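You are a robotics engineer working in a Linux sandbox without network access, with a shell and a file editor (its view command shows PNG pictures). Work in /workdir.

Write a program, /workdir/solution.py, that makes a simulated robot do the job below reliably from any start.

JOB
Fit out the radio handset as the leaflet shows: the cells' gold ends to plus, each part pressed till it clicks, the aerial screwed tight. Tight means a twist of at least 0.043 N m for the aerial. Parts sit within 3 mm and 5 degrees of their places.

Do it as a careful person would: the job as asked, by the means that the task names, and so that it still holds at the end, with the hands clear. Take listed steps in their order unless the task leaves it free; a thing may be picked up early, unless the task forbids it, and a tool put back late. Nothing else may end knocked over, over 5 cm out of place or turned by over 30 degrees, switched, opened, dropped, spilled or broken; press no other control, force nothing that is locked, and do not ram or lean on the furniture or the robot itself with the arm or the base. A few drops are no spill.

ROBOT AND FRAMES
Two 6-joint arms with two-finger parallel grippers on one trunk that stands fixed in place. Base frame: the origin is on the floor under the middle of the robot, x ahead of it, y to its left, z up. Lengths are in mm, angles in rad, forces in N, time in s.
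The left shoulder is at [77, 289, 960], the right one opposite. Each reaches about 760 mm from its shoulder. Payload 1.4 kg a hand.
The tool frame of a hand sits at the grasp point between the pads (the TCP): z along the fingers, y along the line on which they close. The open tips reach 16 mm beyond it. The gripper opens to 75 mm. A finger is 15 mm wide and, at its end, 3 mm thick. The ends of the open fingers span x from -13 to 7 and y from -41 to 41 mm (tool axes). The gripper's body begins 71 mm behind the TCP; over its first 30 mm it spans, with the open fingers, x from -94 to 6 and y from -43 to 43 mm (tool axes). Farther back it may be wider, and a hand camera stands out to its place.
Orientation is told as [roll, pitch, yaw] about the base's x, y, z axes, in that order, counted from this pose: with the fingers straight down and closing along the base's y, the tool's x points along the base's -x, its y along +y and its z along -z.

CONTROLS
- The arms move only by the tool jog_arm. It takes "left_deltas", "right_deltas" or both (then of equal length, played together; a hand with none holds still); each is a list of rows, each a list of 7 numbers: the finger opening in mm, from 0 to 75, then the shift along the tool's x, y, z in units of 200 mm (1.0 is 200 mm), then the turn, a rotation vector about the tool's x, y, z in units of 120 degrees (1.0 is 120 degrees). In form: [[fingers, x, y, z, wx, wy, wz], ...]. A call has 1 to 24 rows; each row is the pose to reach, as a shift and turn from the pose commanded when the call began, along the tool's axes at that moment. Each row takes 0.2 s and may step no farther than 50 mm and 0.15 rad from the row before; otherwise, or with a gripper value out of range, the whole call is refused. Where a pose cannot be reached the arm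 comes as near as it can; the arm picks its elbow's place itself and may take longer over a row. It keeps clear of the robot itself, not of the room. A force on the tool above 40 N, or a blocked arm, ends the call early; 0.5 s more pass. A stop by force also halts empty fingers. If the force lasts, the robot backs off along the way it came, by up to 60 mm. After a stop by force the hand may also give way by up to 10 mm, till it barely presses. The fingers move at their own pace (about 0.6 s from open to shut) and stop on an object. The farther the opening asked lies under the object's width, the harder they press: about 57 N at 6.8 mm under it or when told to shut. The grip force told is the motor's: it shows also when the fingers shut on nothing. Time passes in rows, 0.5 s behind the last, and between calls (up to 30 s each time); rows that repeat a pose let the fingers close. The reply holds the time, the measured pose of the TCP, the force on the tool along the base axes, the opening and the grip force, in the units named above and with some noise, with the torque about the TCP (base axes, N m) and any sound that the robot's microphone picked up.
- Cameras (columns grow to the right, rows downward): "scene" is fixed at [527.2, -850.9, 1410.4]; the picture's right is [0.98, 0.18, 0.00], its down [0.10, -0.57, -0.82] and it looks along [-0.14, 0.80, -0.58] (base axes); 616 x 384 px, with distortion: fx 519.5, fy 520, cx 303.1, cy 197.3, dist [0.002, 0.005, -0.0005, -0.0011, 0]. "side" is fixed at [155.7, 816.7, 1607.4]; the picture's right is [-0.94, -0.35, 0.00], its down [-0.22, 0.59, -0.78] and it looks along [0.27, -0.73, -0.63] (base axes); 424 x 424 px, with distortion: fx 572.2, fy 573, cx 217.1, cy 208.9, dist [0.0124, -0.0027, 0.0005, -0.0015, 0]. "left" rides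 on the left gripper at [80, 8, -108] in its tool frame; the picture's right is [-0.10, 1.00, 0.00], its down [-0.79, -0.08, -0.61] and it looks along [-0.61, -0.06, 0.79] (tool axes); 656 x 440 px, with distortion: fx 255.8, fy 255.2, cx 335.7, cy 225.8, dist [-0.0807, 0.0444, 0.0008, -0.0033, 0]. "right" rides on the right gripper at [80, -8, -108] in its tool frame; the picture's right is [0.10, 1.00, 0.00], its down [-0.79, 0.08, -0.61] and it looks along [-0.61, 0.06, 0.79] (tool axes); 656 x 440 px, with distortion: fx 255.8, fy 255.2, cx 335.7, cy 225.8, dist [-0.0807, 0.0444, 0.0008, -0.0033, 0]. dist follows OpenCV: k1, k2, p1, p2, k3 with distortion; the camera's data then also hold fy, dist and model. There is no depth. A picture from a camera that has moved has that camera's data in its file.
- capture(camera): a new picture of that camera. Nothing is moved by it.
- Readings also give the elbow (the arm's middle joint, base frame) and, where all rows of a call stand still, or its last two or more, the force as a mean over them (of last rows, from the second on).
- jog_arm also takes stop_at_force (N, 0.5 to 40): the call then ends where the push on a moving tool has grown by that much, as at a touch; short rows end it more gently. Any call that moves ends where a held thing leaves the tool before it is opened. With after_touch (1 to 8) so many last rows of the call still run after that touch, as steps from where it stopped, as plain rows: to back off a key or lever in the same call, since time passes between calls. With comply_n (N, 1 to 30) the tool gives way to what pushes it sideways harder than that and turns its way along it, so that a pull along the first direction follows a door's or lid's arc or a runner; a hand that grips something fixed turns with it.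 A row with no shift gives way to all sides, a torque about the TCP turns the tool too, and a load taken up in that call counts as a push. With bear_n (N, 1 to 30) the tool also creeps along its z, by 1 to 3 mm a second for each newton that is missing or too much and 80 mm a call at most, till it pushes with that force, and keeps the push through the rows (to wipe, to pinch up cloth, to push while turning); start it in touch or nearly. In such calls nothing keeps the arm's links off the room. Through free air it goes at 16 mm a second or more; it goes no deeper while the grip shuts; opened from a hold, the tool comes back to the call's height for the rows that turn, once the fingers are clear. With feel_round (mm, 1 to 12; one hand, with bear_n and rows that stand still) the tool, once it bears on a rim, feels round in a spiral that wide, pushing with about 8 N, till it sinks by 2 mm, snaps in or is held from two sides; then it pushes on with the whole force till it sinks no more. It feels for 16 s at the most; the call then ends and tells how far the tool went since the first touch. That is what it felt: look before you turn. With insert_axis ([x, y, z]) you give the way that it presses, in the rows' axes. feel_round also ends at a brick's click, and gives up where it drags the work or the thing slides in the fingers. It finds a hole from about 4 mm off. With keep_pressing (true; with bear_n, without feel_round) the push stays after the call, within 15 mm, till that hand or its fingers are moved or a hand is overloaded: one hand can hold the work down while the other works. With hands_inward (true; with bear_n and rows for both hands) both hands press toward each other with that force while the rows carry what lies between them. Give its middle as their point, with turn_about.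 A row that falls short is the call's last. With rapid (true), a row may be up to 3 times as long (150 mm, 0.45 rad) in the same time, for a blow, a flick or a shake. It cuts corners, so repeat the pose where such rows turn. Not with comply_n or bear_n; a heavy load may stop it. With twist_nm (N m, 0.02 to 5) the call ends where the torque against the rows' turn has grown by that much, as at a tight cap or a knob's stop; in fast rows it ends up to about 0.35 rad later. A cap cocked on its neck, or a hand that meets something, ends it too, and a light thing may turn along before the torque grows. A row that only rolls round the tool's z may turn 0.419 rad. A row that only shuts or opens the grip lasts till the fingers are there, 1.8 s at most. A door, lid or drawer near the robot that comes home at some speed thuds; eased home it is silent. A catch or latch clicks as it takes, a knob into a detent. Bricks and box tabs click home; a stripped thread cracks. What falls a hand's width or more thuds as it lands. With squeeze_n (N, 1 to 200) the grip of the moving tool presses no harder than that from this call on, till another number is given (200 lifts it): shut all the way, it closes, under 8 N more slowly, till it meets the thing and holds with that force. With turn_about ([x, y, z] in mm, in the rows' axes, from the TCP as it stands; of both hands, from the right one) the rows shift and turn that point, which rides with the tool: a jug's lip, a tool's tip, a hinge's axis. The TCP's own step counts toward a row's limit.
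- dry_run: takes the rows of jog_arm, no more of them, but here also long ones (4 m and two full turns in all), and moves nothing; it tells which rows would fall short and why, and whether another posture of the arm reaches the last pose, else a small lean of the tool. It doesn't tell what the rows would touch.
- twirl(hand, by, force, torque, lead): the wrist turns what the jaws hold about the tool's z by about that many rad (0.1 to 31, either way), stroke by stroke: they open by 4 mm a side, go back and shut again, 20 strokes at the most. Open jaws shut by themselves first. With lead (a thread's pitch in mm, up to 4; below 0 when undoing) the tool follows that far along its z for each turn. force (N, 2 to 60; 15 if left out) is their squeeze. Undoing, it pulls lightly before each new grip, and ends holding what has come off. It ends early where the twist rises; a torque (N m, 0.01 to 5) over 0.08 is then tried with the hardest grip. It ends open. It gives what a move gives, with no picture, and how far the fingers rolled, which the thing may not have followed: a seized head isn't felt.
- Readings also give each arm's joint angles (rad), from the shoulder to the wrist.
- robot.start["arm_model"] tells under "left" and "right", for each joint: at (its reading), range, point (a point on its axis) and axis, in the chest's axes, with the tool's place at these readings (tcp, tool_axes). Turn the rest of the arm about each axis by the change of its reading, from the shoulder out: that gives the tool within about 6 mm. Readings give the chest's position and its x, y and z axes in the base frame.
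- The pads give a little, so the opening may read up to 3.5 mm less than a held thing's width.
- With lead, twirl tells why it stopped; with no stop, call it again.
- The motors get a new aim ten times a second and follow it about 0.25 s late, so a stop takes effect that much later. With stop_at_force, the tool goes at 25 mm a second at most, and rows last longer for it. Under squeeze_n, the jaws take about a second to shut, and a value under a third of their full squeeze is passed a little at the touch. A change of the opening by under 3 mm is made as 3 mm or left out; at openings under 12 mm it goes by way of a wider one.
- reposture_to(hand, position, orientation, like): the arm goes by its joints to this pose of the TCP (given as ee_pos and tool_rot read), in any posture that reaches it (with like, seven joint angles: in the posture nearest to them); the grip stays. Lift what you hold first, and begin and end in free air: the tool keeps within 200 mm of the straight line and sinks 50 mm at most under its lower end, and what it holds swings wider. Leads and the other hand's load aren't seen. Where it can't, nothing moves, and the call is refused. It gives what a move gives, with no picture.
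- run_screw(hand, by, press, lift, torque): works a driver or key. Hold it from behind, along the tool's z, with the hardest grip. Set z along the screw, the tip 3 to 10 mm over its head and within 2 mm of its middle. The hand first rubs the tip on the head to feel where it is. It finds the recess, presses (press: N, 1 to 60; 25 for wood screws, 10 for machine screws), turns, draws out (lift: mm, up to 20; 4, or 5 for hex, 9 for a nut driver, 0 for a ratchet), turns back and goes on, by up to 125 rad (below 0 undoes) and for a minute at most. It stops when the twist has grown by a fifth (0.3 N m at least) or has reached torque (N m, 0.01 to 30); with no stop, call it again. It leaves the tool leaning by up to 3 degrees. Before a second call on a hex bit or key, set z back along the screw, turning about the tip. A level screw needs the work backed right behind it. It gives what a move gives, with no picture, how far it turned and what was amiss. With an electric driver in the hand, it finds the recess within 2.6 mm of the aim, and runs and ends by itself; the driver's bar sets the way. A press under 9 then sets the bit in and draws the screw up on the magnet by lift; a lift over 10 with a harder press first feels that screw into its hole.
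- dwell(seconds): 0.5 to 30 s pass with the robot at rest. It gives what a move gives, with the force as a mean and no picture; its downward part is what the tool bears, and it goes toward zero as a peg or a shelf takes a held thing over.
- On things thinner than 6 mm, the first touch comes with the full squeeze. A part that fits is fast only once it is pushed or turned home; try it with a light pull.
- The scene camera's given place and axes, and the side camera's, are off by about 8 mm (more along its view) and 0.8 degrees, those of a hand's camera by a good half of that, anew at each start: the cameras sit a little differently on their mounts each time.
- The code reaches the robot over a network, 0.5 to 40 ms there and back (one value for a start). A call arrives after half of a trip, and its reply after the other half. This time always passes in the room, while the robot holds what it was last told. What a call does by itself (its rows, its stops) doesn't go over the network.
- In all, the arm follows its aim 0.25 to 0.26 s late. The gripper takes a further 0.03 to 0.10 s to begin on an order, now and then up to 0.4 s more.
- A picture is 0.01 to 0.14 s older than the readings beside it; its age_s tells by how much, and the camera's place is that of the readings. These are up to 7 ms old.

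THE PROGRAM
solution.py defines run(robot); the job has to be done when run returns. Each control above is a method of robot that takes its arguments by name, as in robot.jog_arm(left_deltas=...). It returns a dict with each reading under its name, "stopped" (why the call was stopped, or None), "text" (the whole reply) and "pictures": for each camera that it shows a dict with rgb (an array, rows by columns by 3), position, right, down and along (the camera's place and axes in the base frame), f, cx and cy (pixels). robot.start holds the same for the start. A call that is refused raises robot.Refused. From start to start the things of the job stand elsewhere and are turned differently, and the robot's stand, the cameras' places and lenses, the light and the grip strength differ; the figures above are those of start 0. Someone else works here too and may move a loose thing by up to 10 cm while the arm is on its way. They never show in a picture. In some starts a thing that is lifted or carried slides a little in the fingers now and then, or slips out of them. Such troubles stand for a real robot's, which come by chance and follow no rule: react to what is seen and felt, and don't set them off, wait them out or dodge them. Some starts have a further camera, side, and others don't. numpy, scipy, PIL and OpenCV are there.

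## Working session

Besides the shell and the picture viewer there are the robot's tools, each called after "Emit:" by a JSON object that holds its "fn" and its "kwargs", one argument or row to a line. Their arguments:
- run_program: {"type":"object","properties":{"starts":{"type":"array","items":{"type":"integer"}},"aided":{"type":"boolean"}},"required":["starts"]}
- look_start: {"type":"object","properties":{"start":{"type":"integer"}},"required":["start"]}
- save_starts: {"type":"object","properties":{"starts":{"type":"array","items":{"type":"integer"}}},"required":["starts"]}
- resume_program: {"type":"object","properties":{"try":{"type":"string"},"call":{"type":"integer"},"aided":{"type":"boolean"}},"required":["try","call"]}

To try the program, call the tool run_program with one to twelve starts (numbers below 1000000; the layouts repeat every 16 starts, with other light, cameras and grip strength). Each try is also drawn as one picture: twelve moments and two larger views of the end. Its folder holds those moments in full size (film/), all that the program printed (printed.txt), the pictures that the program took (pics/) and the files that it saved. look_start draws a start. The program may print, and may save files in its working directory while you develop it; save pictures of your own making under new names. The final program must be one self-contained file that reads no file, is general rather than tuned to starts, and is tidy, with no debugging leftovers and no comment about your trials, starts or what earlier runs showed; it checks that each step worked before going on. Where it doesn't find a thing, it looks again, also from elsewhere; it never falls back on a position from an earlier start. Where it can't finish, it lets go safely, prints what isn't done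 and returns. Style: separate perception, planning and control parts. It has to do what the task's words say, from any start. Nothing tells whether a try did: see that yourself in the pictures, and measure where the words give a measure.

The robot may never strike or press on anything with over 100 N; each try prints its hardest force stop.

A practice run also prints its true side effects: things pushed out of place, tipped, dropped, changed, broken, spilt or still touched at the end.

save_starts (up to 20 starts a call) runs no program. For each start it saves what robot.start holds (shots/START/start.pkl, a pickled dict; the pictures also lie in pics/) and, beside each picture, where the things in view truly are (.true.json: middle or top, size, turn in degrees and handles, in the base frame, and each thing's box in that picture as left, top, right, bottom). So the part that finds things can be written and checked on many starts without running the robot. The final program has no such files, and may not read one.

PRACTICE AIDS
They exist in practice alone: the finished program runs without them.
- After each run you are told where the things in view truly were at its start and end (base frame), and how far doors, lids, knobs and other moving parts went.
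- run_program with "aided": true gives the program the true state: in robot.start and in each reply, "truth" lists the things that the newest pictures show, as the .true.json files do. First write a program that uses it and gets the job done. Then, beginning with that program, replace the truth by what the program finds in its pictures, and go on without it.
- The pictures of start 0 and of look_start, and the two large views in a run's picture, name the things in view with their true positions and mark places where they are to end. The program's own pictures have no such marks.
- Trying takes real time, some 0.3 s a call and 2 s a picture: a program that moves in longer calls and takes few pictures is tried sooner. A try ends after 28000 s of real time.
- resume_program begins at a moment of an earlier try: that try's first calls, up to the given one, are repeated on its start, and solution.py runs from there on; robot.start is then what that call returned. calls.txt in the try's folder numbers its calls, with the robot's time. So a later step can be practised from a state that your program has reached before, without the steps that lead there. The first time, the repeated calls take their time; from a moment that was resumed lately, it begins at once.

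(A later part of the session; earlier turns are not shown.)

```bash
cd /workdir && cat src/26_parts.py src/27_room.py src/30_survey.py
```

```text
# ======================================================================================
# Perception: the loose parts. A part's frame lies at its middle, turned like the handset's
# when the part is in its seat.
# ======================================================================================

class Kind:
    """A sort of thing: its convex, coloured pieces and the ways it can rest on a level top."""

    def __init__(self, name, pieces, rests, axis=None):
        self.name, self.pieces, self.axis = name, pieces, axis
        self.solids = [points for _, points in pieces]
        self.points = np.vstack(self.solids)
        self.half = np.abs(self.points).max(0)
        self.rests = [shift(z=-apply(T, self.points)[:, 2].min()) @ T for T in rests]

    def foot(self, T):
        return apply(T, self.points)[..., 2].min(-1)


def lying(points):
    return points[:, [2, 0, 1]]


def knob(colour):
    return Kind(colour + " knob", [(colour, lathe((-10.1, 7.2), (9.0, 7.2))),
                                   (colour, lathe((4.9, 8.75), (9.3, 8.75), (10.1, 7.95)))],
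                [np.eye(4), turn(X, np.pi), turn(X, np.pi / 2 - 0.1)], Z)


CELL = Kind("cell", [("green", lying(lathe((-24.5, 7), (8, 7)))), ("gold", lying(lathe((8, 7), (24.5, 7))))],
            [np.eye(4)], X)
COVER = Kind("cover", [("black", block((-32.4, 32.4), (-26.9, 26.9), (-11.25, 11.25)))], [np.eye(4)])
CRYSTAL = Kind("crystal", [("orange", block((-8, 8), (-4, 4), (-12, 12)))],
               [turn(X, np.pi / 2), np.eye(4), turn(Y, np.pi / 2)])
RED_KNOB, BLUE_KNOB = knob("red"), knob("blue")
AERIAL = Kind("aerial", [("dark", lathe((-50, 7.25), (-23.3, 7.25), (-18, 2.8))),
                         ("dark", lathe((44.3, 3.3), (49, 3.3), (50, 2.3))), (None, lathe((-18, 2.4), (44, 2.4)))],
              [np.eye(4), turn(X, np.pi / 2 + 0.055)], Z)
HOLDER = Kind("holder", [("wood", block((-38, 38), (-75, 75), (-4, 4)))], [np.eye(4)])


def showing(view, colour, points):
    """For each point 1 where the view shows this colour, 0 where another, NaN where nothing."""
    pixels = view.project(points).reshape(-1, 2)
    inside = view.inside(pixels)
    columns, rows = np.int32(np.where(inside[:, None], pixels + 0.5, 0)).T
    seen = inside & (view.blind_to(colour)[rows, columns] == 0)
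    return np.where(seen, view.mask(colour)[rows, columns] / 255, np.nan).reshape(points.shape[:-1])


def mean_seen(values, axis):
    """Mean of the values that are not NaN, taken lower where they are few."""
    return np.nansum(values, axis) / (np.isfinite(values).sum(axis) + 0.3)


def blob_spots(views, kind, table):
    """Places where the views agree on a patch as coloured and as large as the kind's first piece."""
    colour, points = kind.pieces[0]
    sizes = np.sort(np.ptp(points, axis=0))
    least, most = 0.3 * sizes[0] * sizes[1], 2.6 * sizes[1] * sizes[2]
    heights, tracks = table + np.arange(2.0, 70.0, 3.0), []
    for view in views:
        _, _, stats, middles = cv2.connectedComponentsWithStats(view.mask(colour) & ~view.hidden)
        areas, middles = stats[1:, 4][stats[1:, 4] > 15], middles[1:][stats[1:, 4] > 15]
        if len(areas):
            track = np.stack([view.on_level(middles, height) for height in heights], 1)
            local = apply(inverse(view.pose), track[:, 3])
            areas = areas * local[:, 2] ** 3 / np.linalg.norm(local, axis=1) / view.focal.prod()
            tracks += list(track[(areas > least) & (areas < most) & (np.linalg.norm(local, axis=1) < 700)])
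    if not tracks:
        return []
    tracks = np.array(tracks)
    agreed = mean_seen(np.array([showing(view, colour, tracks) for view in views]), 0)
    weights = (agreed >= agreed.max(1, keepdims=True) - 0.03) * np.exp(-(heights - table) / 30)
    places = (tracks * weights[..., None]).sum(1) / weights.sum(1, keepdims=True)
    places, spots = places[agreed.max(1) > 0.55], []
    while len(places):
        near = np.linalg.norm(places[:, None] - places, axis=-1) < 6 + 0.25 * sizes[2]
        group = near[near.sum(1).argmax()]
        spots.append(np.median(places[group], 0))
        places = places[~group]
    return spots


def clear_views(views, kind, T, count=8):
    """The nearest views in which most of a thing at pose T would show."""
    points = apply(T, kind.points)
    views = [view for view in views if np.isfinite(showing(view, kind.pieces[0][0], points)).mean() > 0.6]
    return sorted(views, key=lambda view: np.linalg.norm(view.pose[:3, 3] - T[:3, 3]))[:count]


def filling(views, pieces, poses):
    """How well the pieces' colours fill their shapes at each of these poses."""
    shares = []
    for colour, points in filter(operator.itemgetter(0), pieces):
        points = points[::max(1, len(points) // 12)]
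        inner = np.vstack([points.mean(0) + share * (points - points.mean(0)) for share in (0.4, 0.8)])
        shares.append(mean_seen(np.array([showing(view, colour, apply(poses, inner)) for view in views]), (0, 2)))
    return 0.5 * (np.mean(shares, 0) + np.min(shares, 0))


def settled(kind, T, levels):
    """The nearest pose in which the thing rests on one of these levels, if there is one nearby."""
    for rest, level in itertools.product(kind.rests, levels):
        up, wanted = T[2, :3], rest[2, :3]
        if kind.axis is None:
            wanted = np.abs(wanted) * np.where(up < 0, -1, 1)
        else:
            along = wanted @ kind.axis
            wanted = along * kind.axis + np.sqrt(max(1 - along ** 2, 0)) * unit(up - (up @ kind.axis) * kind.axis)
        if up @ wanted > np.cos(0.13) and T[2, 3] - level - rest[2, 3] < 4:
            level_pose = T @ turn(np.cross(wanted, up), 1.0)
            level_pose[2, 3] = level + rest[2, 3]
            return level_pose
    return None


def refine_part(views, kind, guess, levels):
    """Fits a part that lies about at the guessed pose. Returns its pose and how well it matched."""
    views, reach = clear_views(views, kind, guess), max(6.0, 0.25 * kind.half[:2].max())
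    if not views:
        return guess, 0.0
    T, met, _ = fit_outline(views, kind.pieces, guess, spread([reach, reach, 2.0], [0.05, 0.05, 0.3]), reach, 1.0)
    level_pose = settled(kind, T, levels)
    if level_pose is not None:
        T, met, _ = fit_outline(views, kind.pieces, level_pose, spread([3, 3, 0.3], [0.003, 0.003, 0.1]), 3.0, 1.0)
    return T, met * min(1.0, filling(views, kind.pieces, T[None])[0] / 0.75)


def guesses(views, kind, spot, rest, levels):
    """The likeliest poses of a thing that rests in a given way with its first piece near a spot."""
    upright = kind.axis is not None and abs(rest[2, :3] @ kind.axis) > 0.9
    turns = turn(Z, np.linspace(0, 2 * np.pi, 1 if upright else 36, endpoint=False))
    turned = pose(position=spot) @ turns @ pose(rest[:3, :3]) @ pose(position=-kind.pieces[0][1].mean(0))
    lifts = np.array(levels) - kind.foot(turned[0])
    for lift in [*lifts[(lifts > -12) & (lifts < 14)], *[0.0] * int(lifts.max() < -3)]:
        poses = pose(position=block((-3, 0, 3), (-3, 0, 3), (lift,)))[:, None] @ turned
        fills = filling(views, kind.pieces, poses.reshape(-1, 4, 4)).reshape(poses.shape[:2])
        best = fills.max(0).argmax()
        for k in [best, (best + 9) % 36] if kind.axis is None else [best]:
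            if fills[:, k].max() > max(0.45, fills.max() - 0.15):
                yield poses[fills[:, k].argmax(), k]


def find_parts(views, kind, levels, least=0.45):
    """Poses of all things of a kind in the views, the best match first; levels start with the table's."""
    found = []
    for spot in blob_spots(views, kind, levels[0]):
        near = clear_views(views, kind, pose(position=spot))
        for index, rest in enumerate(kind.rests if near else ()):
            fits = [refine_part(views, kind, guess, levels) for guess in guesses(near, kind, spot, rest, levels)]
            found += [(T, met - 0.04 * (index > 0)) for T, met in fits]
    kept = []
    for T, met in sorted(found, key=lambda fit: -fit[1]):
        if met > least and all(np.linalg.norm((T - other)[:3, 3]) > 13 for other, _ in kept):
            kept.append((T, met))
    return kept


def visible_share(view, kind, T):
    """How much of a part at pose T the view would show."""
    colour, points = kind.pieces[0]
    points = np.vstack([points, (points + points.mean(0)) / 2])
    return np.isfinite(showing(view, colour, apply(T, points))).mean()


def spot_part(view, kind, rough, doubt):
    """The pose of a part that rests within doubt mm of a rough pose, from one near view; None if it is not there."""
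    T, match, _ = fit_outline([view], kind.pieces, rough, spread([doubt, doubt, 0.6, 0.003, 0.003, doubt / 40]),
                              2 + 1.2 * doubt)
    seen = match > 0.45 and visible_share(view, kind, T) > 0.55 and filling([view], kind.pieces[:1], T[None])[0] > 0.3
    return T if seen else None


def fit_held_part(view, kind, held, slides):
    """How well a held part fits the view, its pose, and whether it has slipped. It is taken to sit about at held
    unless it fits far better after a slide in these directions or a swing between the pads."""
    play = np.diag(np.square([0.6, 0.4, 0.6, 0.01, 0.015, 0.01]))
    slips = np.array([np.append(2.5 * slide * (1, 0, 1), np.zeros(3)) for slide in slides]
                     + [0.05 * np.append(np.cross(Y, held[:3, 3] - 10 * Z), Y)])
    T, match, _ = fit_outline([view], kind.pieces, held, np.linalg.inv(play), 2.0)
    fits = [(match, T, False)]
    for reach in (3.0, 7.0, 12.0):
        T, match, _ = fit_outline([view], kind.pieces, held, np.linalg.inv(play + slips.T @ slips), reach)
        fits.append((match - 0.15 - 0.01 * np.linalg.norm((T - held)[:3, 3]), T, True))
    #D log("      fits", [round(float(f[0]), 2) for f in fits])
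    return max(fits, key=operator.itemgetter(0))


def spot_held_part(view, mount, kind, held, slides):
    """A held part's pose in the tool frame, and whether it has slipped; None if it does not show."""
    match, T, slipped = fit_held_part(view.placed(mount), kind, held, slides)
    return (T, slipped) if match > 0.35 else None


def find_held_part(view, mount, kind, held, down):
    """The pose in the tool frame of a part that has slid far down between the pads; None if it does not show."""
    view, pad = view.placed(mount), np.array([0.0, 0.0, TIP - 6])
    slid = pose(position=np.arange(0, 2 * kind.half.max(), 3.0)[:, None] * unit(down * (1, 0, 1))) @ held
    swings = pose(position=pad) @ turn(Y, np.radians(np.arange(-45, 46, 3))) @ pose(position=-pad)
    poses = (swings[:, None] @ slid).reshape(-1, 4, 4)
    fills = filling([view], kind.pieces[:1], poses) + 0.3 * filling([view], kind.pieces, poses)
    match, T, _ = max((fit_held_part(view, kind, guess, [down]) for guess in poses[np.argsort(-fills)[:6]]),
                      key=operator.itemgetter(0))
    return T if match > 0.45 else None


# ======================================================================================
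# Perception: what else stands on the table
# ======================================================================================

Box = collections.namedtuple("Box", "pose half")


def spanned(T, *spans):
    """The box with these spans along the axes of a pose."""
    spans = np.array(spans, float)
    return Box(T @ pose(position=spans.mean(1)), np.ptp(spans, axis=1) / 2)


def textured_points(views):
    """Places of the marks that two views have in common."""
    sift, matcher, marked, points = cv2.SIFT_create(700), cv2.BFMatcher(), [], [np.zeros((0, 3))]
    for view in views:
        marks, looks = sift.detectAndCompute(np.uint8(np.clip(200 * view.grey, 0, 255)), ~view.hidden)
        if len(marks) > 2:
            marked.append((view.pose[:3, 3], unit(view.rays([m.pt for m in marks]) @ view.pose[:3, :3].T), looks))
    for (eye, rays, looks), (other_eye, other_rays, other_looks) in itertools.combinations(marked, 2):
        pairs = np.array([(a.queryIdx, a.trainIdx) for a, b in matcher.knnMatch(looks, other_looks, k=2)
                          if a.distance < 0.75 * b.distance], int).reshape(-1, 2)
        u, v, base = rays[pairs[:, 0]], other_rays[pairs[:, 1]], other_eye - eye
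        cosine = (u * v).sum(1)
        sine2 = np.maximum(1 - cosine ** 2, 1e-9)
        near, far = (u @ base - cosine * (v @ base)) / sine2, (cosine * (u @ base) - v @ base) / sine2
        first, second = eye + near[:, None] * u, other_eye + far[:, None] * v
        good = (sine2 > 0.03) & (np.minimum(near, far) > 80) & (near < 800) & (np.linalg.norm(first - second, axis=1) < 5)
        points.append((first + second)[good] / 2)
    return np.vstack(points)


def find_leaflet(views, table, rng):
    """A box round the leaflet that leans back behind the parts, or None if none shows."""
    points = textured_points(views)
    points = points[(points[:, 2] > table + 12) & (points[:, 2] < table + 320)]
    points = points[np.unique(np.round(points / 6), axis=0, return_index=True)[1]]
    if len(points) < 30:
        return None
    corners = points[rng.integers(len(points), size=(3, 3000))]
    normals = unit(np.cross(corners[1] - corners[0], corners[2] - corners[0]))
    near = np.abs(normals @ points.T - (normals * corners[0]).sum(1, keepdims=True)) < 4
    support = near.sum(1) * (np.linalg.norm(normals[:, :2], axis=1) > 0.7)
    if support.max() < max(30, 0.1 * len(points)):
        return None
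    near = near[support.argmax()]
    for _ in range(3):
        middle = points[near].mean(0)
        normal = np.linalg.svd(points[near] - middle, full_matrices=False)[2][2]
        near = np.abs((points - middle) @ normal) < 5
    normal = normal * np.sign(normal[2])
    along = unit(np.cross(Z, normal))
    up = np.cross(normal, along)
    left, right = np.percentile((points[near] - middle) @ along, (1, 99))
    more = max(45.0, 440 - (right - left))
    foot = pose(np.column_stack([along, up, normal]), middle + up * (table - middle[2]) / up[2])
    return spanned(foot, (left - more, right + more), (0, 320), (-80, 3))


def paleness(views, height, step):
    """A grid over the table at some height, and the share of the views that show its points pale."""
    xs, ys = np.arange(100, 850, step), np.arange(-800, 600, step)
    grid = np.stack([*np.meshgrid(xs, ys, indexing="ij"), np.full((len(xs), len(ys)), height)], -1)
    pale = np.array([showing(view, "pale", grid) for view in views])
    return grid, np.where(np.isfinite(pale).sum(0) > 2, mean_seen(pale, 0), np.nan)


def within(points, boxes, margin):
    return np.any([(np.abs(apply(inverse(box.pose), points)) <= box.half + margin).all(-1) for box in boxes], 0)


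def find_clutter(views, table, known):
    """Boxes round the low things that are not among the known boxes."""
    grid, pale = paleness(views, table + 10, 5.0)
    labels, count = ndimage.label(ndimage.binary_opening((pale < 0.17) & ~within(grid, known, 14), np.ones((3, 3))))
    boxes = []
    for label in range(1, count + 1):
        middle, size, angle = cv2.minAreaRect(np.float32(grid[labels == label][:, :2]))
        if max(size) < 170:
            boxes.append(Box(shift(*middle, table + 18) @ turn(Z, np.radians(angle)), np.append(size, 28) / 2 + 4))
    return boxes


def find_ground(views, table, known):
    """Points of the table top near the known boxes that lie well away from its edges."""
    grid, pale = paleness(views, table, 10.0)
    top = ndimage.binary_fill_holes((pale > 0.6) | within(grid, known, 12))
    return grid[(ndimage.distance_transform_edt(top, sampling=10.0) > 45) & within(grid, known, 110)]


# ======================================================================================
# Planning: where to look from
# ======================================================================================

LEVERS = np.array([450.0, 450.0, 380.0, 260.0, 240.0, 220.0])  # mm that the hand sweeps for each rad


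def hand_pose(position, heading=0.0, lean=0.0, bank=0.0):
    """Tool pose with the camera behind a heading and the fingers leaning toward it from straight down."""
    return pose(position=position) @ turn(Z, heading) @ turn(Y, -lean) @ turn(X, bank) @ pose(FINGERS_DOWN)


def park_pose(side):
    return hand_pose((320.0, 310.0 * SIDES[side], 1085.0), lean=0.55)


def survey_poses(side):
    """High poses that together show the table in front of an arm."""
    sign = SIDES[side]
    return [hand_pose((x, sign * y, z), sign * heading, lean) for x, y, z, heading, lean in (
        (400, 190, 1010, 0.0, 0.6), (385, 170, 975, 0.0, 0.25), (310, 150, 965, 0.0, 0.0),
        (310, 20, 965, -0.2, 0.1), (385, 30, 975, -0.2, 0.3), (405, 60, 990, -0.2, 0.55))]


def survey_postures(model, stray, rng):
    """Joint angles for the survey poses, moved at random by up to stray mm."""
    poses = np.array(survey_poses(model.side))
    moved = pose(position=rng.uniform((-stray, -stray, -0.2 * stray), (0.3 * stray, stray, 0), (len(poses), 3))) @ poses
    moved = model.solve(moved @ turn(Z, rng.uniform(-0.01, 0.01, len(poses)) * stray))
    return np.where(model.room(moved)[:, None] > 0.05, moved, model.solve(poses))


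def calibration_postures(model, handset, count, rng):
    """Postures as unlike each other as may be that show the whole handset from a safe height."""
    tries = 6000
    places = handset[:3, 3] + rng.uniform((-170, -150, 175), (15, 150, 240), (tries, 3))
    poses = hand_pose(places, rng.uniform(-np.pi, np.pi, tries), rng.uniform(-0.5, 0.7, tries),
                      rng.uniform(-0.45, 0.45, tries))
    q, cameras = model.solve(poses), poses @ model.mount
    seen = apply(inverse(cameras) @ handset, block((-75, 75), (-40, 45), (FACE,)))
    slopes = seen[..., :2] / seen[..., 2:]
    good = ((model.room(q) > 0.15) & (np.abs(slopes[..., 0]).max(1) < 1.0) & (slopes[..., 1].min(1) > -0.8)
            & (slopes[..., 1].max(1) < -0.08) & (cameras[:, 2, 3] > handset[2, 3] + 210)
            & (cameras[:, 0, 3] < handset[0, 3] + 40) & (SIDES[model.side] * places[:, 1] > -130))
    distance = np.linalg.norm(cameras[:, :3, 3] - handset[:3, 3], axis=1)
    q = q[good][np.argsort(distance[good])[:150]]
    if len(q) == 0:
        return q
    marks, chosen = np.column_stack([q[:, 0], q[:, 1:4].sum(1), q[:, 4], q[:, 5] / 2]), [0]
    while len(chosen) < min(count, len(q)):
        chosen.append(np.linalg.norm(marks[:, None] - marks[chosen], axis=-1).min(1).argmax())
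    return q[chosen][np.argsort(q[chosen, 5])]
```

```bash
cd /workdir && cat src/31_clearance.py src/32_holds.py
```

```text
# ======================================================================================
# Planning: the things on the table, and how near the arm comes to them
# ======================================================================================

HANDSET_BODY = ((-85, 85), (-56, 56), (0, FACE))
# spans of what stands on the face: socket, boss, stud, and on each side stick, bay wall and cell clips
HANDSET_SOLIDS = ([((-51.5, -28.5), (33.5, 48.5), (FACE, 38)), ((-9, 9), (31, 49), (FACE, 34)),
                   ((-3, 3), (37, 43), (FACE, 42))]
                  + [span for x in (-1, 1) for span in (
                      ((60 * x - 11, 60 * x + 11), (-19, 3), (FACE, 37)),
                      ((60 * x - 3, 60 * x + 3), (-11, -5), (FACE, 54)),
                      ((28 * x - 2, 28 * x + 2), (-45, 3), (FACE, 46)),
                      ((18.5 * x - 3, 18.5 * x + 3), (-46, 4), (FACE, 40)),
                      ((10 * x - 1.5, 10 * x + 1.5), (-28.5, -13.5), (FACE, 41)))])
# the coloured patches of the face
HANDSET_PATCHES = [("dark", block((-29.5, 29.5), (-46, 4), (FACE, 46))),
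                   ("dark", block((-51.5, -28.5), (33.5, 48.5), (FACE, 38))),
                   ("dark", lathe((FACE, 9), (34, 9)) + (0, 40, 0))] + [
    patch for colour, middle in RINGS.items()
    for patch in ((colour, lathe((0, RING_RADIUS)) + middle), ("dark", lathe((0, 15), (12, 4)) + middle))]
DARKS = {"dark", "black", "green"}


class Part:
    """A part of the job: its seat in the handset's frame, and where it lies while it is loose.

    travel is its way from the seat's mouth to home; once within entered mm of home it is inside. The hand has
    to be able to bring it to one of its stops: cells go in aslant, and a push does the last few mm."""

    def __init__(self, name, kind, seat, travel, entered):
        self.name, self.kind, self.seat, self.travel, self.entered = name, kind, seat, travel, entered
        self.stops = (shift(z=6.6) @ seat @ turn(Y, np.array([0.245, -0.245])) if kind is CELL
                      else shift(z=0.25 * travel) @ seat[None])
        self.pose, self.seated, self.fitted, self.attempts = None, False, False, 0

    def set_in(self):
        """Notes that the part is in its seat, and that no attempt has yet been made to get it home."""
        self.seated, self.attempts = True, 0


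def job_parts():
    """The parts in the leaflet's order."""
    return [Part("first cell", CELL, shift(-0.3, -6, 41), 12.0, 4.5),
            Part("second cell", CELL, shift(-0.3, -36, 41), 12.0, 4.5),
            Part("cover", COVER, shift(0, -21, 41.25), 17.0, 8.0),
            Part("crystal", CRYSTAL, shift(-40, 41, 42), 8.0, 4.5),
            Part("red knob", RED_KNOB, shift(-60, -8, 54.1), 10.0, 5.0),
            Part("blue knob", BLUE_KNOB, shift(60, -8, 54.1), 10.0, 5.0),
            Part("aerial", AERIAL, shift(0, 40, 84), 8.0, 5.3)]


class World:
    """What is known about the table."""

    def __init__(self, handset):
        self.handset, self.table, self.parts = handset, handset[2, 3], job_parts()
        self.holder, self.leaflet, self.clutter, self.ground = None, None, [], np.zeros((0, 3))

    @property
    def levels(self):
        return self.table, self.table + 2 * HOLDER.half[2]

    def place_of(self, part):
        return self.handset @ part.seat if part.seated else part.pose

    def others(self, part):
        return [(other.kind, self.place_of(other)) for other in self.parts
                if other is not part and self.place_of(other) is not None]

    def boxes(self, without=None):
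        boxes = [spanned(self.handset, *spans) for spans in [HANDSET_BODY] + HANDSET_SOLIDS] + self.clutter
        if self.leaflet is not None:
            boxes.append(self.leaflet)
        if self.holder is not None:
            boxes += [Box(self.holder, HOLDER.half), spanned(self.holder, (-27, 27), (-48, 48), (0, 15))]
        return boxes + [Box(T, kind.half) for kind, T in self.others(without)]

    def take_stock(self, views, rng, leniency=0.0):
        """Finds the loose parts and what else is in the way."""
        for kind in dict.fromkeys(part.kind for part in self.parts):
            parts = [part for part in self.parts if part.kind is kind]
            loose, seats = [part for part in parts if not part.seated], [self.place_of(p) for p in parts if p.seated]
            found = find_parts(views, kind, self.levels, (0.45 if kind is CELL else 0.62) - leniency) if loose else []
            #D if loose: log("  found", kind.name, [(np.round(T[:3, 3]).tolist(), round(float(m), 2)) for T, m in found])
            found = [T for T, _ in found if all(np.linalg.norm((T - seat)[:3, 3]) > 13 for seat in seats)]
            found = sorted(found[:len(loose)], key=lambda T: T[0, 3])
            found += [part.pose for part in loose if part.pose is not None and self.on_handset(part.pose)]
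            for part, T in zip(loose, found + [None] * len(loose)):
                part.pose = T
        if holders := find_parts(views, HOLDER, self.levels):
            self.holder = holders[0][0]
        self.clutter, self.leaflet = [], self.leaflet or find_leaflet(views, self.table, rng)
        self.ground = find_ground(views, self.table, [box for box in self.boxes() if box is not self.leaflet])
        self.clutter = find_clutter(views, self.table, self.boxes())

    def isolate(self, view, part, T):
        """The view, blind to the solids that may hide a part at pose T or look like it."""
        solids = [(colour, apply(self.handset, points)) for colour, points in HANDSET_PATCHES]
        solids += [(colour, apply(place, points)) for kind, place in self.others(part)
                   for colour, points in kind.pieces]
        eye, foot = view.pose[:3, 3], part.kind.foot(T)
        before = [points for _, points in solids if points[:, 2].max() > foot
                  and np.linalg.norm(points.mean(0) - eye) < np.linalg.norm(T[:3, 3] - eye)]
        return view.hide(before, [(own, [points for colour, points in solids if colour == own or {own, colour} <= DARKS])
                                  for own, _ in part.kind.pieces if own])

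    def on_handset(self, T):
        return bool(within(T[:3, 3], [spanned(self.handset, *HANDSET_BODY[:2], (FACE, 150))], 0.0))


def finger_balls():
    """Centres and radii of balls that fill the finger on the tool's +y side, y counted from its pad."""
    balls = []
    for z in (13.8, 10.0, 5.5, 0.0, -7.0, -16.0, -27.0, -41.0, -58.0):
        back, front, thick = (np.interp(-z, -FINGER[:, 0], column) for column in FINGER[:, 1:].T)
        balls += [(x, thick / 2, z, thick / 2) for x in np.linspace(back + thick / 2, front - thick / 2, 4)]
    return np.array(balls)


FINGER_BALLS = finger_balls()
# the gripper's body, its motor, and its camera on a stalk
BODY_BALLS = np.array([(x, y, -86, 20) for x in (-8, -44, -80) for y in (-32, 0, 32)]
                      + [(-44, 0, -125, 38), (-44, 0, -166, 42), (88, -7, -118, 17), (88, 7, -118, 17)]
                      + [(x, 0, -120, 12) for x in (8, 33, 58)])


def hand_balls(opening):
    finger = FINGER_BALLS + (0, opening / 2, 0, 0)
    return np.vstack([finger, finger * (1, -1, 1, 1), BODY_BALLS])


def part_balls(kind, T):
    """Balls that fill a part at pose T."""
    radius = min(kind.half.min(), 8.0)
    spots = block(*(np.linspace(radius - half, half - radius, int(half / radius + 0.5)) for half in kind.half))
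    return np.column_stack([apply(T, spots), np.full(len(spots), radius)])


def arm_balls(model, q, balls):
    """Centres and radii of balls that ride with the tool, and of some along the forearm."""
    frames = [model.base @ frame for frame in link_poses(model.side, q)]
    elbow, knuckle, wrist = (frame[..., :3, 3] for frame in frames[2:5])
    links = np.stack([wrist, knuckle, (2 * knuckle + elbow) / 3, (knuckle + 2 * elbow) / 3], -2)
    return np.concatenate([apply(frames[-1], balls[:, :3]), links], -2), np.append(balls[:, 3], [45, 45, 55, 55])


def other_hand(side):
    """A box round the parked hand of the other arm."""
    return spanned(park_pose(side) @ shift(y=-2 * park_pose(side)[1, 3]), (-100, 110), (-60, 60), (-230, 20))


def clearance(centres, radii, boxes, most=40.0):
    """For each set of balls the least distance to any of the boxes."""
    least = np.full(centres.shape[:-2], most)
    low, high = (centres - radii[:, None]).min(-2), (centres + radii[:, None]).max(-2)
    for box in boxes:
        extent = np.abs(box.pose[:3, :3]) @ box.half + most
        near = ((low < box.pose[:3, 3] + extent) & (high > box.pose[:3, 3] - extent)).all(-1)
        beyond = np.abs(apply(inverse(box.pose), centres[near])) - box.half
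        distance = np.sqrt((np.maximum(beyond, 0) ** 2).sum(-1)) + np.minimum(beyond.max(-1), 0) - radii
        least[near] = np.minimum(least[near], distance.min(-1))
    return least


def height_over(centres, radii, level):
    return (centres[..., 2] - radii).min(-1) - level


def outward(side, T):
    """The level direction from an arm's foot to a pose."""
    return unit((T[..., :3, 3] - ARM_BASE * (1, SIDES[side], 1)) * (1, 1, 0))


def raised(model, T, height):
    """Tool poses with the fingertips so much higher, leaning outward as far as the arm needs to reach them."""
    tips, axis = shift(z=height) @ T @ pose(position=TIP_MIDDLE), np.cross(outward(model.side, T), Z)
    poses = np.array([pose((turn(axis, lean) @ T)[..., :3, :3], tips[..., :3, 3]) @ pose(position=-TIP_MIDDLE)
                      for lean in np.arange(0, 0.7, 0.08)])
    best = np.minimum(model.room(model.solve(poses)), 0.05).argmax(0)
    return np.take_along_axis(poses, best[None, ..., None, None], 0)[0]


def free_path(model, start, goal, balls, world, boxes):
    """Joint angles of a low way from start to goal that keeps clear of the boxes, or None."""
    def stations(q, steps):
        T = model.tool(q)
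        out = outward(model.side, T)
        aside = pose(position=np.array(steps) @ (-out, np.cross(Z, out))) @ T
        qs = model.solve(raised(model, aside[:, None], np.array([0, 20, 40, 65, 95, 135, 190]))).reshape(-1, 6)
        return np.vstack([q, qs[1:][model.room(qs[1:]) > 0.03]])

    def gaps(way):
        centres, radii = arm_balls(model, way, balls)
        return (np.minimum(clearance(centres, radii, boxes), height_over(centres, radii, world.table)),
                centres[..., :len(balls), 2].min(-1) - world.table)

    def cost(a, b, count):
        a, b = np.broadcast_arrays(a, b)
        way = np.linspace(a, b, count, axis=-2)
        gap, rise = gaps(way)
        wanted = np.minimum(*(end_gap + 0.3 * np.linalg.norm((way - end) * LEVERS, axis=-1)
                              for end, end_gap in zip((start, goal), end_gaps)))
        lack = np.maximum(np.minimum(wanted, 20.0) - gap, 0).max(-1)
        return np.linalg.norm((b - a) * LEVERS, axis=-1) * (1 + rise.mean(-1) / 200) + 60 * lack + 1e4 * (lack > 9)

    boxes = boxes + [other_hand(model.side)]
    end_gaps, count = gaps(np.array([start, goal]))[0], int(np.linalg.norm((goal - start) * LEVERS) / 35) + 5
    for steps in ([(0, 0), (50, 0), (120, 0)], block((0, 60), (0, -60, 60))):
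        first, last = stations(start, steps), stations(goal, steps)
        total = cost(start, first, 8)[:, None] + cost(first[:, None], last, count) + cost(last, goal, 8)
        i, j = np.unravel_index(total.argmin(), total.shape)
        if total[i, j] < 1e4:
            return np.array([first[i], last[j], goal])
    return None


# ======================================================================================
# Planning: how to hold a part, and by way of which resting places it gets to its seat
# ======================================================================================

# the tool's pose in the part's frame, the width between the pads, and what speaks against it
Hold = collections.namedtuple("Hold", "tool width cost")
# how a part is to be taken; with a skew the closing fingers first turn it by that angle
Grip = collections.namedtuple("Grip", "cost side hold tool skew")
WIDE_OPEN = 75.0
FINGER_GAP = 6.0
RELAY_COST = 6.0
HOPELESS = 1e3
AERIAL_GRIP = np.array([0.0, 0.0, -33.0])
TURN_STEP, LONGEST_STROKE, SCREW_OPENING = np.radians(7.5), 13, 28.0


def tip_pose(spot, heading, lean, depth=0.0):
    """Tool pose whose fingertips reach so many mm beyond a spot."""
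    return hand_pose(spot, heading, lean) @ pose(position=depth * Z - TIP_MIDDLE)


def pinches(width, headings, leans, spots, depths, cost=0.0):
    """Holds for all of these headings, leans, spots and depths; the earlier depths are the better."""
    return [Hold(tip_pose(spot, heading, lean, depth), width, cost + 0.4 * rank)
            for heading in np.radians(headings) for lean in np.radians(leans)
            for spot in spots for rank, depth in enumerate(depths)]


def aerial_pinches(leans, spare=0.0):
    """Holds on the aerial's base, as deep as they may be if its top is to stay so many mm more off the palm."""
    depths = np.minimum(5.0, 74 - spare - (AERIAL.half[2] - AERIAL_GRIP[2]) * np.cos(np.radians(leans)))
    return [Hold(tip_pose(AERIAL_GRIP, 0.0, lean, depth), 14.5, 0.1 * (5 - depth))
            for lean, depth in zip(np.radians(leans), depths)]


def turns_about(axis, count):
    return turn(axis, np.linspace(0, 2 * np.pi, count, endpoint=False))


SOME_LEAN, FAR_LEAN = np.arange(-30, 46, 7.5), np.arange(20, 51, 5)
KNOB_HOLDS = pinches(17.5, [0], np.arange(-180, 180, 7.5), [(0, 0, 6.5)], [7, 3.5])
HOLDS = {
    CELL: (pinches(14, [0, 180], SOME_LEAN, [(0, 0, 0)], [4.5, 3, 2])
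           + pinches(14, [0, 180], FAR_LEAN, [(-17, 0, 0), (17, 0, 0)], [3], 4.0)
           + pinches(14, [0, 180], FAR_LEAN[3:], [(-21, 0, 0), (21, 0, 0)], [2], 7.0)
           + pinches(50, [90, 270], [0], [(0, 0, 0)], [3, 1.5], 2.0)),
    COVER: (pinches(53.8, [0, 180], SOME_LEAN, [(0, 0, 3)], [7])
            + pinches(64.8, [90, 270], SOME_LEAN, [(0, 0, 3)], [7], 0.4)
            + pinches(53.8, [0, 180], FAR_LEAN, [(-22, 0, 4), (22, 0, 4)], [5], 4.0)
            + pinches(64.8, [90, 270], FAR_LEAN, [(0, -17, 4), (0, 17, 4)], [5], 4.0)
            + pinches(53.8, [0, 180], FAR_LEAN[2:], [(-29, 0, 6), (29, 0, 6)], [4], 7.0)
            + pinches(64.8, [90, 270], FAR_LEAN[2:], [(0, -23, 6), (0, 23, 6)], [4], 7.0)),
    CRYSTAL: (pinches(16, [90], np.arange(-90, 90, 7.5), [(0, 0, 6)], [4, 2, 0])
              + [hold._replace(tool=turn(X, np.pi / 2) @ hold.tool)
                 for hold in pinches(24, [0], SOME_LEAN, [(0, 0, 0)], [2, 0], 1.0)]),
    RED_KNOB: KNOB_HOLDS,
    BLUE_KNOB: KNOB_HOLDS,
    AERIAL: aerial_pinches(np.r_[-135:-44:7.5, 22.5:136:7.5]),
}
SCREW_HOLDS = aerial_pinches([28, 34, 40, 46], 2.0)
# the turns of a part that make no difference to it
SYMMETRIES = {
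    CELL: turns_about(X, 36),
    COVER: turns_about(Z, 2),
    CRYSTAL: np.concatenate([turns_about(Z, 2), turns_about(Z, 2) @ turn(X, np.pi)]),
    RED_KNOB: turns_about(Z, 36),
    BLUE_KNOB: turns_about(Z, 36),
    AERIAL: turns_about(Z, 36),
}


def pose_costs(model, tools, opening, world, boxes):
    """What speaks against bringing the tool down to each of these poses."""
    costs = np.full(tools.shape[:-2], HOPELESS)
    slant, bank = np.pi - tilt_of(tools), np.abs(tools[..., 2, 1])
    usable = (slant < 1.1) & (bank < 0.3)
    q = model.solve(tools[usable])
    room = np.minimum(model.room(q), model.room(model.solve(shift(z=25) @ tools[usable] @ shift(z=3))) + 0.02)
    centres, radii = arm_balls(model, q[room > 0.06], hand_balls(opening))
    usable[usable], room = room > 0.06, room[room > 0.06]
    radii = radii + np.clip(0.5 * (radii - 2.5), 0, 4)
    gap = np.minimum(clearance(centres, radii, boxes + [other_hand(model.side)], 5.0),
                     3 * height_over(centres, radii, world.table) + 0.5)
    costs[usable] = np.where(gap > 0, 0.1 / (room - 0.03) + 1.5 * slant[usable] ** 2 + 8 * bank[usable]
                             + 1.5 / (np.abs(gap) + 0.5), HOPELESS)
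    return costs


def skewed_width(width, skew):
    """How far the fingers have to open for a part that lies askew between them."""
    return width / np.cos(skew) + 20 * np.abs(np.tan(skew))


def squared(held, planned):
    """A part's pose in the tool frame once the pads have centred it and lined it up as in the planned pose."""
    swing = untwist(held @ inverse(planned))[4]
    return shift(held[0, 3], planned[1, 3], held[2, 3]) @ turn(Y, swing) @ pose(planned[:3, :3])


def resting_places(world, part, count=6):
    """Poses in which a part may be put down for a new grip, on free spots between the other things."""
    kind, spots = part.kind, world.ground
    gap = clearance(spots[:, None] + 8 * Z, np.array([np.linalg.norm(kind.half[:2])]), world.boxes(part), 50.0)
    spots, gap = spots[gap > 14], gap[gap > 14]
    stretch = np.linalg.norm(spots[:, None, :2] - ARM_BASE[:2] * ((1, 1), (1, -1)), axis=-1)
    to_seat = np.linalg.norm(spots - (world.handset @ part.seat)[:3, 3], axis=1)
    worth = gap - np.maximum(stretch - 480, 0) @ (0.15, 0.15) - np.maximum(stretch.min(1) - 480, 0) - 0.05 * to_seat
    chosen = []
    while len(chosen) < count and len(spots):
        chosen.append(spots[worth.argmax()])
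        keep = np.linalg.norm(spots - chosen[-1], axis=1) > 60
        spots, worth = spots[keep], worth[keep]
    if kind is CRYSTAL:
        chosen += [apply(T, other.half * Z) for other, T in world.others(part) if other is COVER]
    if kind.axis is Z:
        rests = [kind.rests[0]] + [T @ kind.rests[2] for T in turns_about(Z, 8) if kind is not AERIAL]
    else:
        headings = turn(Z, np.radians(np.arange(0, 360 if kind is CELL else 180, 22.5)))
        rests = [T @ rest for T in headings for rest in kind.rests[:2]]
    return np.array([pose(position=spot) @ rest for spot in chosen for rest in rests]).reshape(-1, 4, 4)


class Route:
    """The cheapest series of grips that brings a loose part to its seat."""

    def __init__(self, models, world, part):
        self.models, self.world, self.part = models, world, part
        self.holds, self.boxes = HOLDS[part.kind], world.boxes(part)
        self.hold_cost = np.array([hold.cost for hold in self.holds])

    def costs(self, side, places, holds, play=2 * FINGER_GAP, skew=0.0):
        """For each place and hold: the least cost over the part's symmetries, and the tool's pose for it."""
        tools = places[:, None, None] @ SYMMETRIES[self.part.kind] @ np.array([hold.tool for hold in holds])[:, None]
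        if skew:
            tools = about(apply(tools, TIP_MIDDLE[None])[..., 0, :], skew) @ tools
        costs, widths = np.full(tools.shape[:3], HOPELESS), skewed_width(np.array([hold.width for hold in holds]), skew)
        for width in set(widths[widths < WIDE_OPEN - FINGER_GAP]):
            costs[:, widths == width] = pose_costs(self.models[side], tools[:, widths == width],
                                                   min(width + play, WIDE_OPEN), self.world, self.boxes)
        return costs.min(-1), np.take_along_axis(tools, costs.argmin(-1)[..., None, None, None], 2)[:, :, 0]

    def seating(self, side, holds):
        """For each hold the cost of bringing the part to its best stop, and the tool's pose there."""
        costs, tools = self.costs(side, self.world.handset @ self.part.stops, holds, 5.0)
        off_centre = np.array([hold.cost > 3 for hold in holds])
        grazing_view = np.maximum(-tools[..., 2, 0] - 0.55, 0)
        costs = 1.5 * costs + 8 * off_centre + 30 * grazing_view
        return costs.min(0), tools[costs.argmin(0), np.arange(len(holds))]

    def seat_cost(self):
        return {side: self.seating(side, self.holds)[0] for side in self.models}

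    def relays(self):
        """Resting places, what it costs to go on from each, and each arm's costs for each hold there."""
        places = resting_places(self.world, self.part)
        costs = {side: self.costs(side, places, self.holds)[0] for side in self.models}
        onward = np.full(len(places), HOPELESS)
        for _ in range(3):
            onward = RELAY_COST + np.min([(costs[side] + self.hold_cost + self.finish(side, costs, onward)).min(1)
                                          for side in costs], 0)
        return places, onward, costs

    def finish(self, side, costs, onward):
        return np.minimum(self.seat_cost[side], (costs[side] + onward[:, None]).min(0, initial=HOPELESS))

    def grips(self, skew, finish, failed):
        """Each arm's best way to take the part; grips like those that failed count as worse."""
        for side in self.models:
            (costs,), (tools,) = self.costs(side, self.part.pose[None], self.holds, skew=skew)
            costs = costs + self.hold_cost + finish[side] + 8 * abs(skew)
            for grip in failed:
                costs += 2.0 * (grip.side == side) * (np.linalg.norm((tools - grip.tool)[:, :3, :3], axis=(1, 2)) < 0.3)
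            best = costs.argmin()
            yield Grip(costs[best], side, self.holds[best], tools[best], skew)

    def grip(self, failed=()):
        """How best to take the part where it lies; None if there is no way."""
        cost = operator.attrgetter("cost")
        best = min(self.grips(0.0, self.seat_cost, failed), key=cost)
        if best.cost > RELAY_COST + 5:
            _, onward, costs = self.relays
            finish = {side: self.finish(side, costs, onward) for side in self.models}
            best = min((grip for skew in (0.0, -0.3, 0.3, -0.6, 0.6) for grip in self.grips(skew, finish, failed)),
                       key=cost)
        return best if best.cost < HOPELESS else None

    def relay(self, side, hold):
        """The cost of putting the part down from this hold on the best resting place, and the tool's pose there."""
        places, onward, _ = self.relays
        # as a last resort it is let go just over the table, turned as it hangs
        kind, hanging = self.part.kind, pose(FINGERS_DOWN @ hold.tool[:3, :3].T)
        spots = np.unique(places[:, :2, 3].round(), axis=0)
        drops = shift(*spots.T, self.world.table - kind.foot(hanging) + np.array([[3.0], [9.0]])) @ hanging
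        costs, tools = self.costs(side, np.concatenate([places, *drops]), [hold], 8.0)
        costs = costs[:, 0] + np.append(np.minimum(onward, 100.0), np.repeat([400.0, 450.0], len(spots)))
        return min(zip(costs, tools[:, 0]), key=operator.itemgetter(0), default=(HOPELESS, None))

    def destination(self, side, hold, trusted=True):
        """Whether the part in this hold goes to its seat now, and the tool's pose; None if it can go nowhere.
        A hold that is not trusted is changed for another if that can be done."""
        (cost,), (tool,) = self.seating(side, [hold])
        options = [(cost + (0 if trusted else 0.3 * HOPELESS), tool, True)]
        if options[0][0] > RELAY_COST + 4:
            options.append((*self.relay(side, hold), False))
        cost, tool, seats = min(options, key=operator.itemgetter(0))
        return (seats, tool) if cost < HOPELESS else None


def lookouts(model, world, T, opening):
    """A pose over tool pose T, and then those farther back along the camera's line of sight that are free."""
    over = raised(model, T, 35)
    back = unit((over @ model.mount)[:3, 3] - apply(T, TIP_MIDDLE))
    farther = raised(model, pose(position=np.outer((45, 100), back)) @ over, 0)
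    return [over, *farther[pose_costs(model, farther, opening, world, world.boxes()) < HOPELESS]]


def widest_opening(model, grip, world, boxes):
    """The opening for the way down to a grip: as much play round the part as its neighbours allow."""
    width = skewed_width(grip.hold.width, grip.skew)
    openings = np.minimum(width + 2 * FINGER_GAP + np.array([8.0, 4.0, 0.0]), WIDE_OPEN)
    costs = [pose_costs(model, grip.tool[None], opening, world, boxes)[0] for opening in openings]
    return next(opening for opening, cost in zip(openings, costs) if cost < costs[-1] + 0.3)


def plan_poke(models, world, part, spot, opening):
    """The arm and the tool's pose, in the handset's frame, to press on a spot of a seated part, and the
    fingertips' lowest point; None if there is no way. A cell is straddled, since tips would slide off it."""
    headings = np.arange(0, 360, 180 if opening else 15)
    headings, leans = np.radians(block(headings, np.arange(-22.5, 46, 7.5))).T
    points = np.column_stack([TIP_MIDDLE[0] + 5.5 * np.sign(leans), 0 * leans, TIP + 0 * leans])
    tools = hand_pose(spot, headings, leans) @ pose(position=-points)
    costs = {side: pose_costs(model, world.handset @ shift(z=2) @ tools, opening, world, world.boxes(part))
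             + 2 * np.abs(leans) for side, model in models.items()}
    side = min(costs, key=lambda side: costs[side].min())
    best = costs[side].argmin()
    return (side, tools[best], points[best]) if costs[side][best] < HOPELESS else None


def next_aim(sight, misses):
    """Where to aim a part, from its seat's middle, after misses that each hold an aim and where the part came
    down on the rim. The seat's place is least sure along the camera's line of sight."""
    spots = block(*[np.linspace(-5, 5, 41)] * 2)
    odds = (1 + (spots @ sight / 2.0) ** 2 + (spots @ (-sight[1], sight[0]) / 1.5) ** 2) ** -2
    for _, landing in misses:
        odds *= 1 - 0.82 * np.exp(-(np.linalg.norm(spots - landing, axis=1) / 1.25) ** 4)
    drift = sum(np.clip(landing - aim, -1.5, 1.5) for aim, landing in misses) / (len(misses) + 2)
    return spots[ndimage.gaussian_filter(odds.reshape(41, 41), 3.0).argmax()] - drift


def best_stroke(model, world, part, tool):
    """Of the turns of a tool pose about the aerial's axis, the one from which the hand can turn on clockwise
    the best: that pose, the angle of the stroke and its worth."""
    tools = about((world.handset @ part.seat)[:3, 3], np.arange(0, 2 * np.pi - 0.01, TURN_STEP)) @ tool
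    costs = pose_costs(model, shift(z=1.0) @ tools, SCREW_OPENING, world, world.boxes(part))
    ahead = np.array([np.roll(costs, step) for step in range(LONGEST_STROKE + 1)])
    open_way = np.cumprod(ahead < 8.0, 0)
    steps = open_way.sum(0) - 1
    worth = steps - 2 * (ahead * open_way).sum(0) / np.maximum(steps + 1, 1)
    best = np.where(steps < 0, -costs - HOPELESS, worth).argmax()
    return tools[best], max(steps[best], 0) * TURN_STEP, worth[best]


def plan_stroke(models, world, part):
    """The arm, the tool's first pose in the handset's frame and the angle of the best stroke for screwing
    the aerial in; None if there is none."""
    options = [(side, *best_stroke(models[side], world, part, world.handset @ shift(z=1.0) @ part.seat @ hold.tool))
               for side in models for hold in SCREW_HOLDS]
    options = [option for option in options if option[2] > 0.35]
    if not options:
        return None
    side, tool, angle, _ = max(options, key=operator.itemgetter(3))
    return side, inverse(world.handset) @ tool, angle
```

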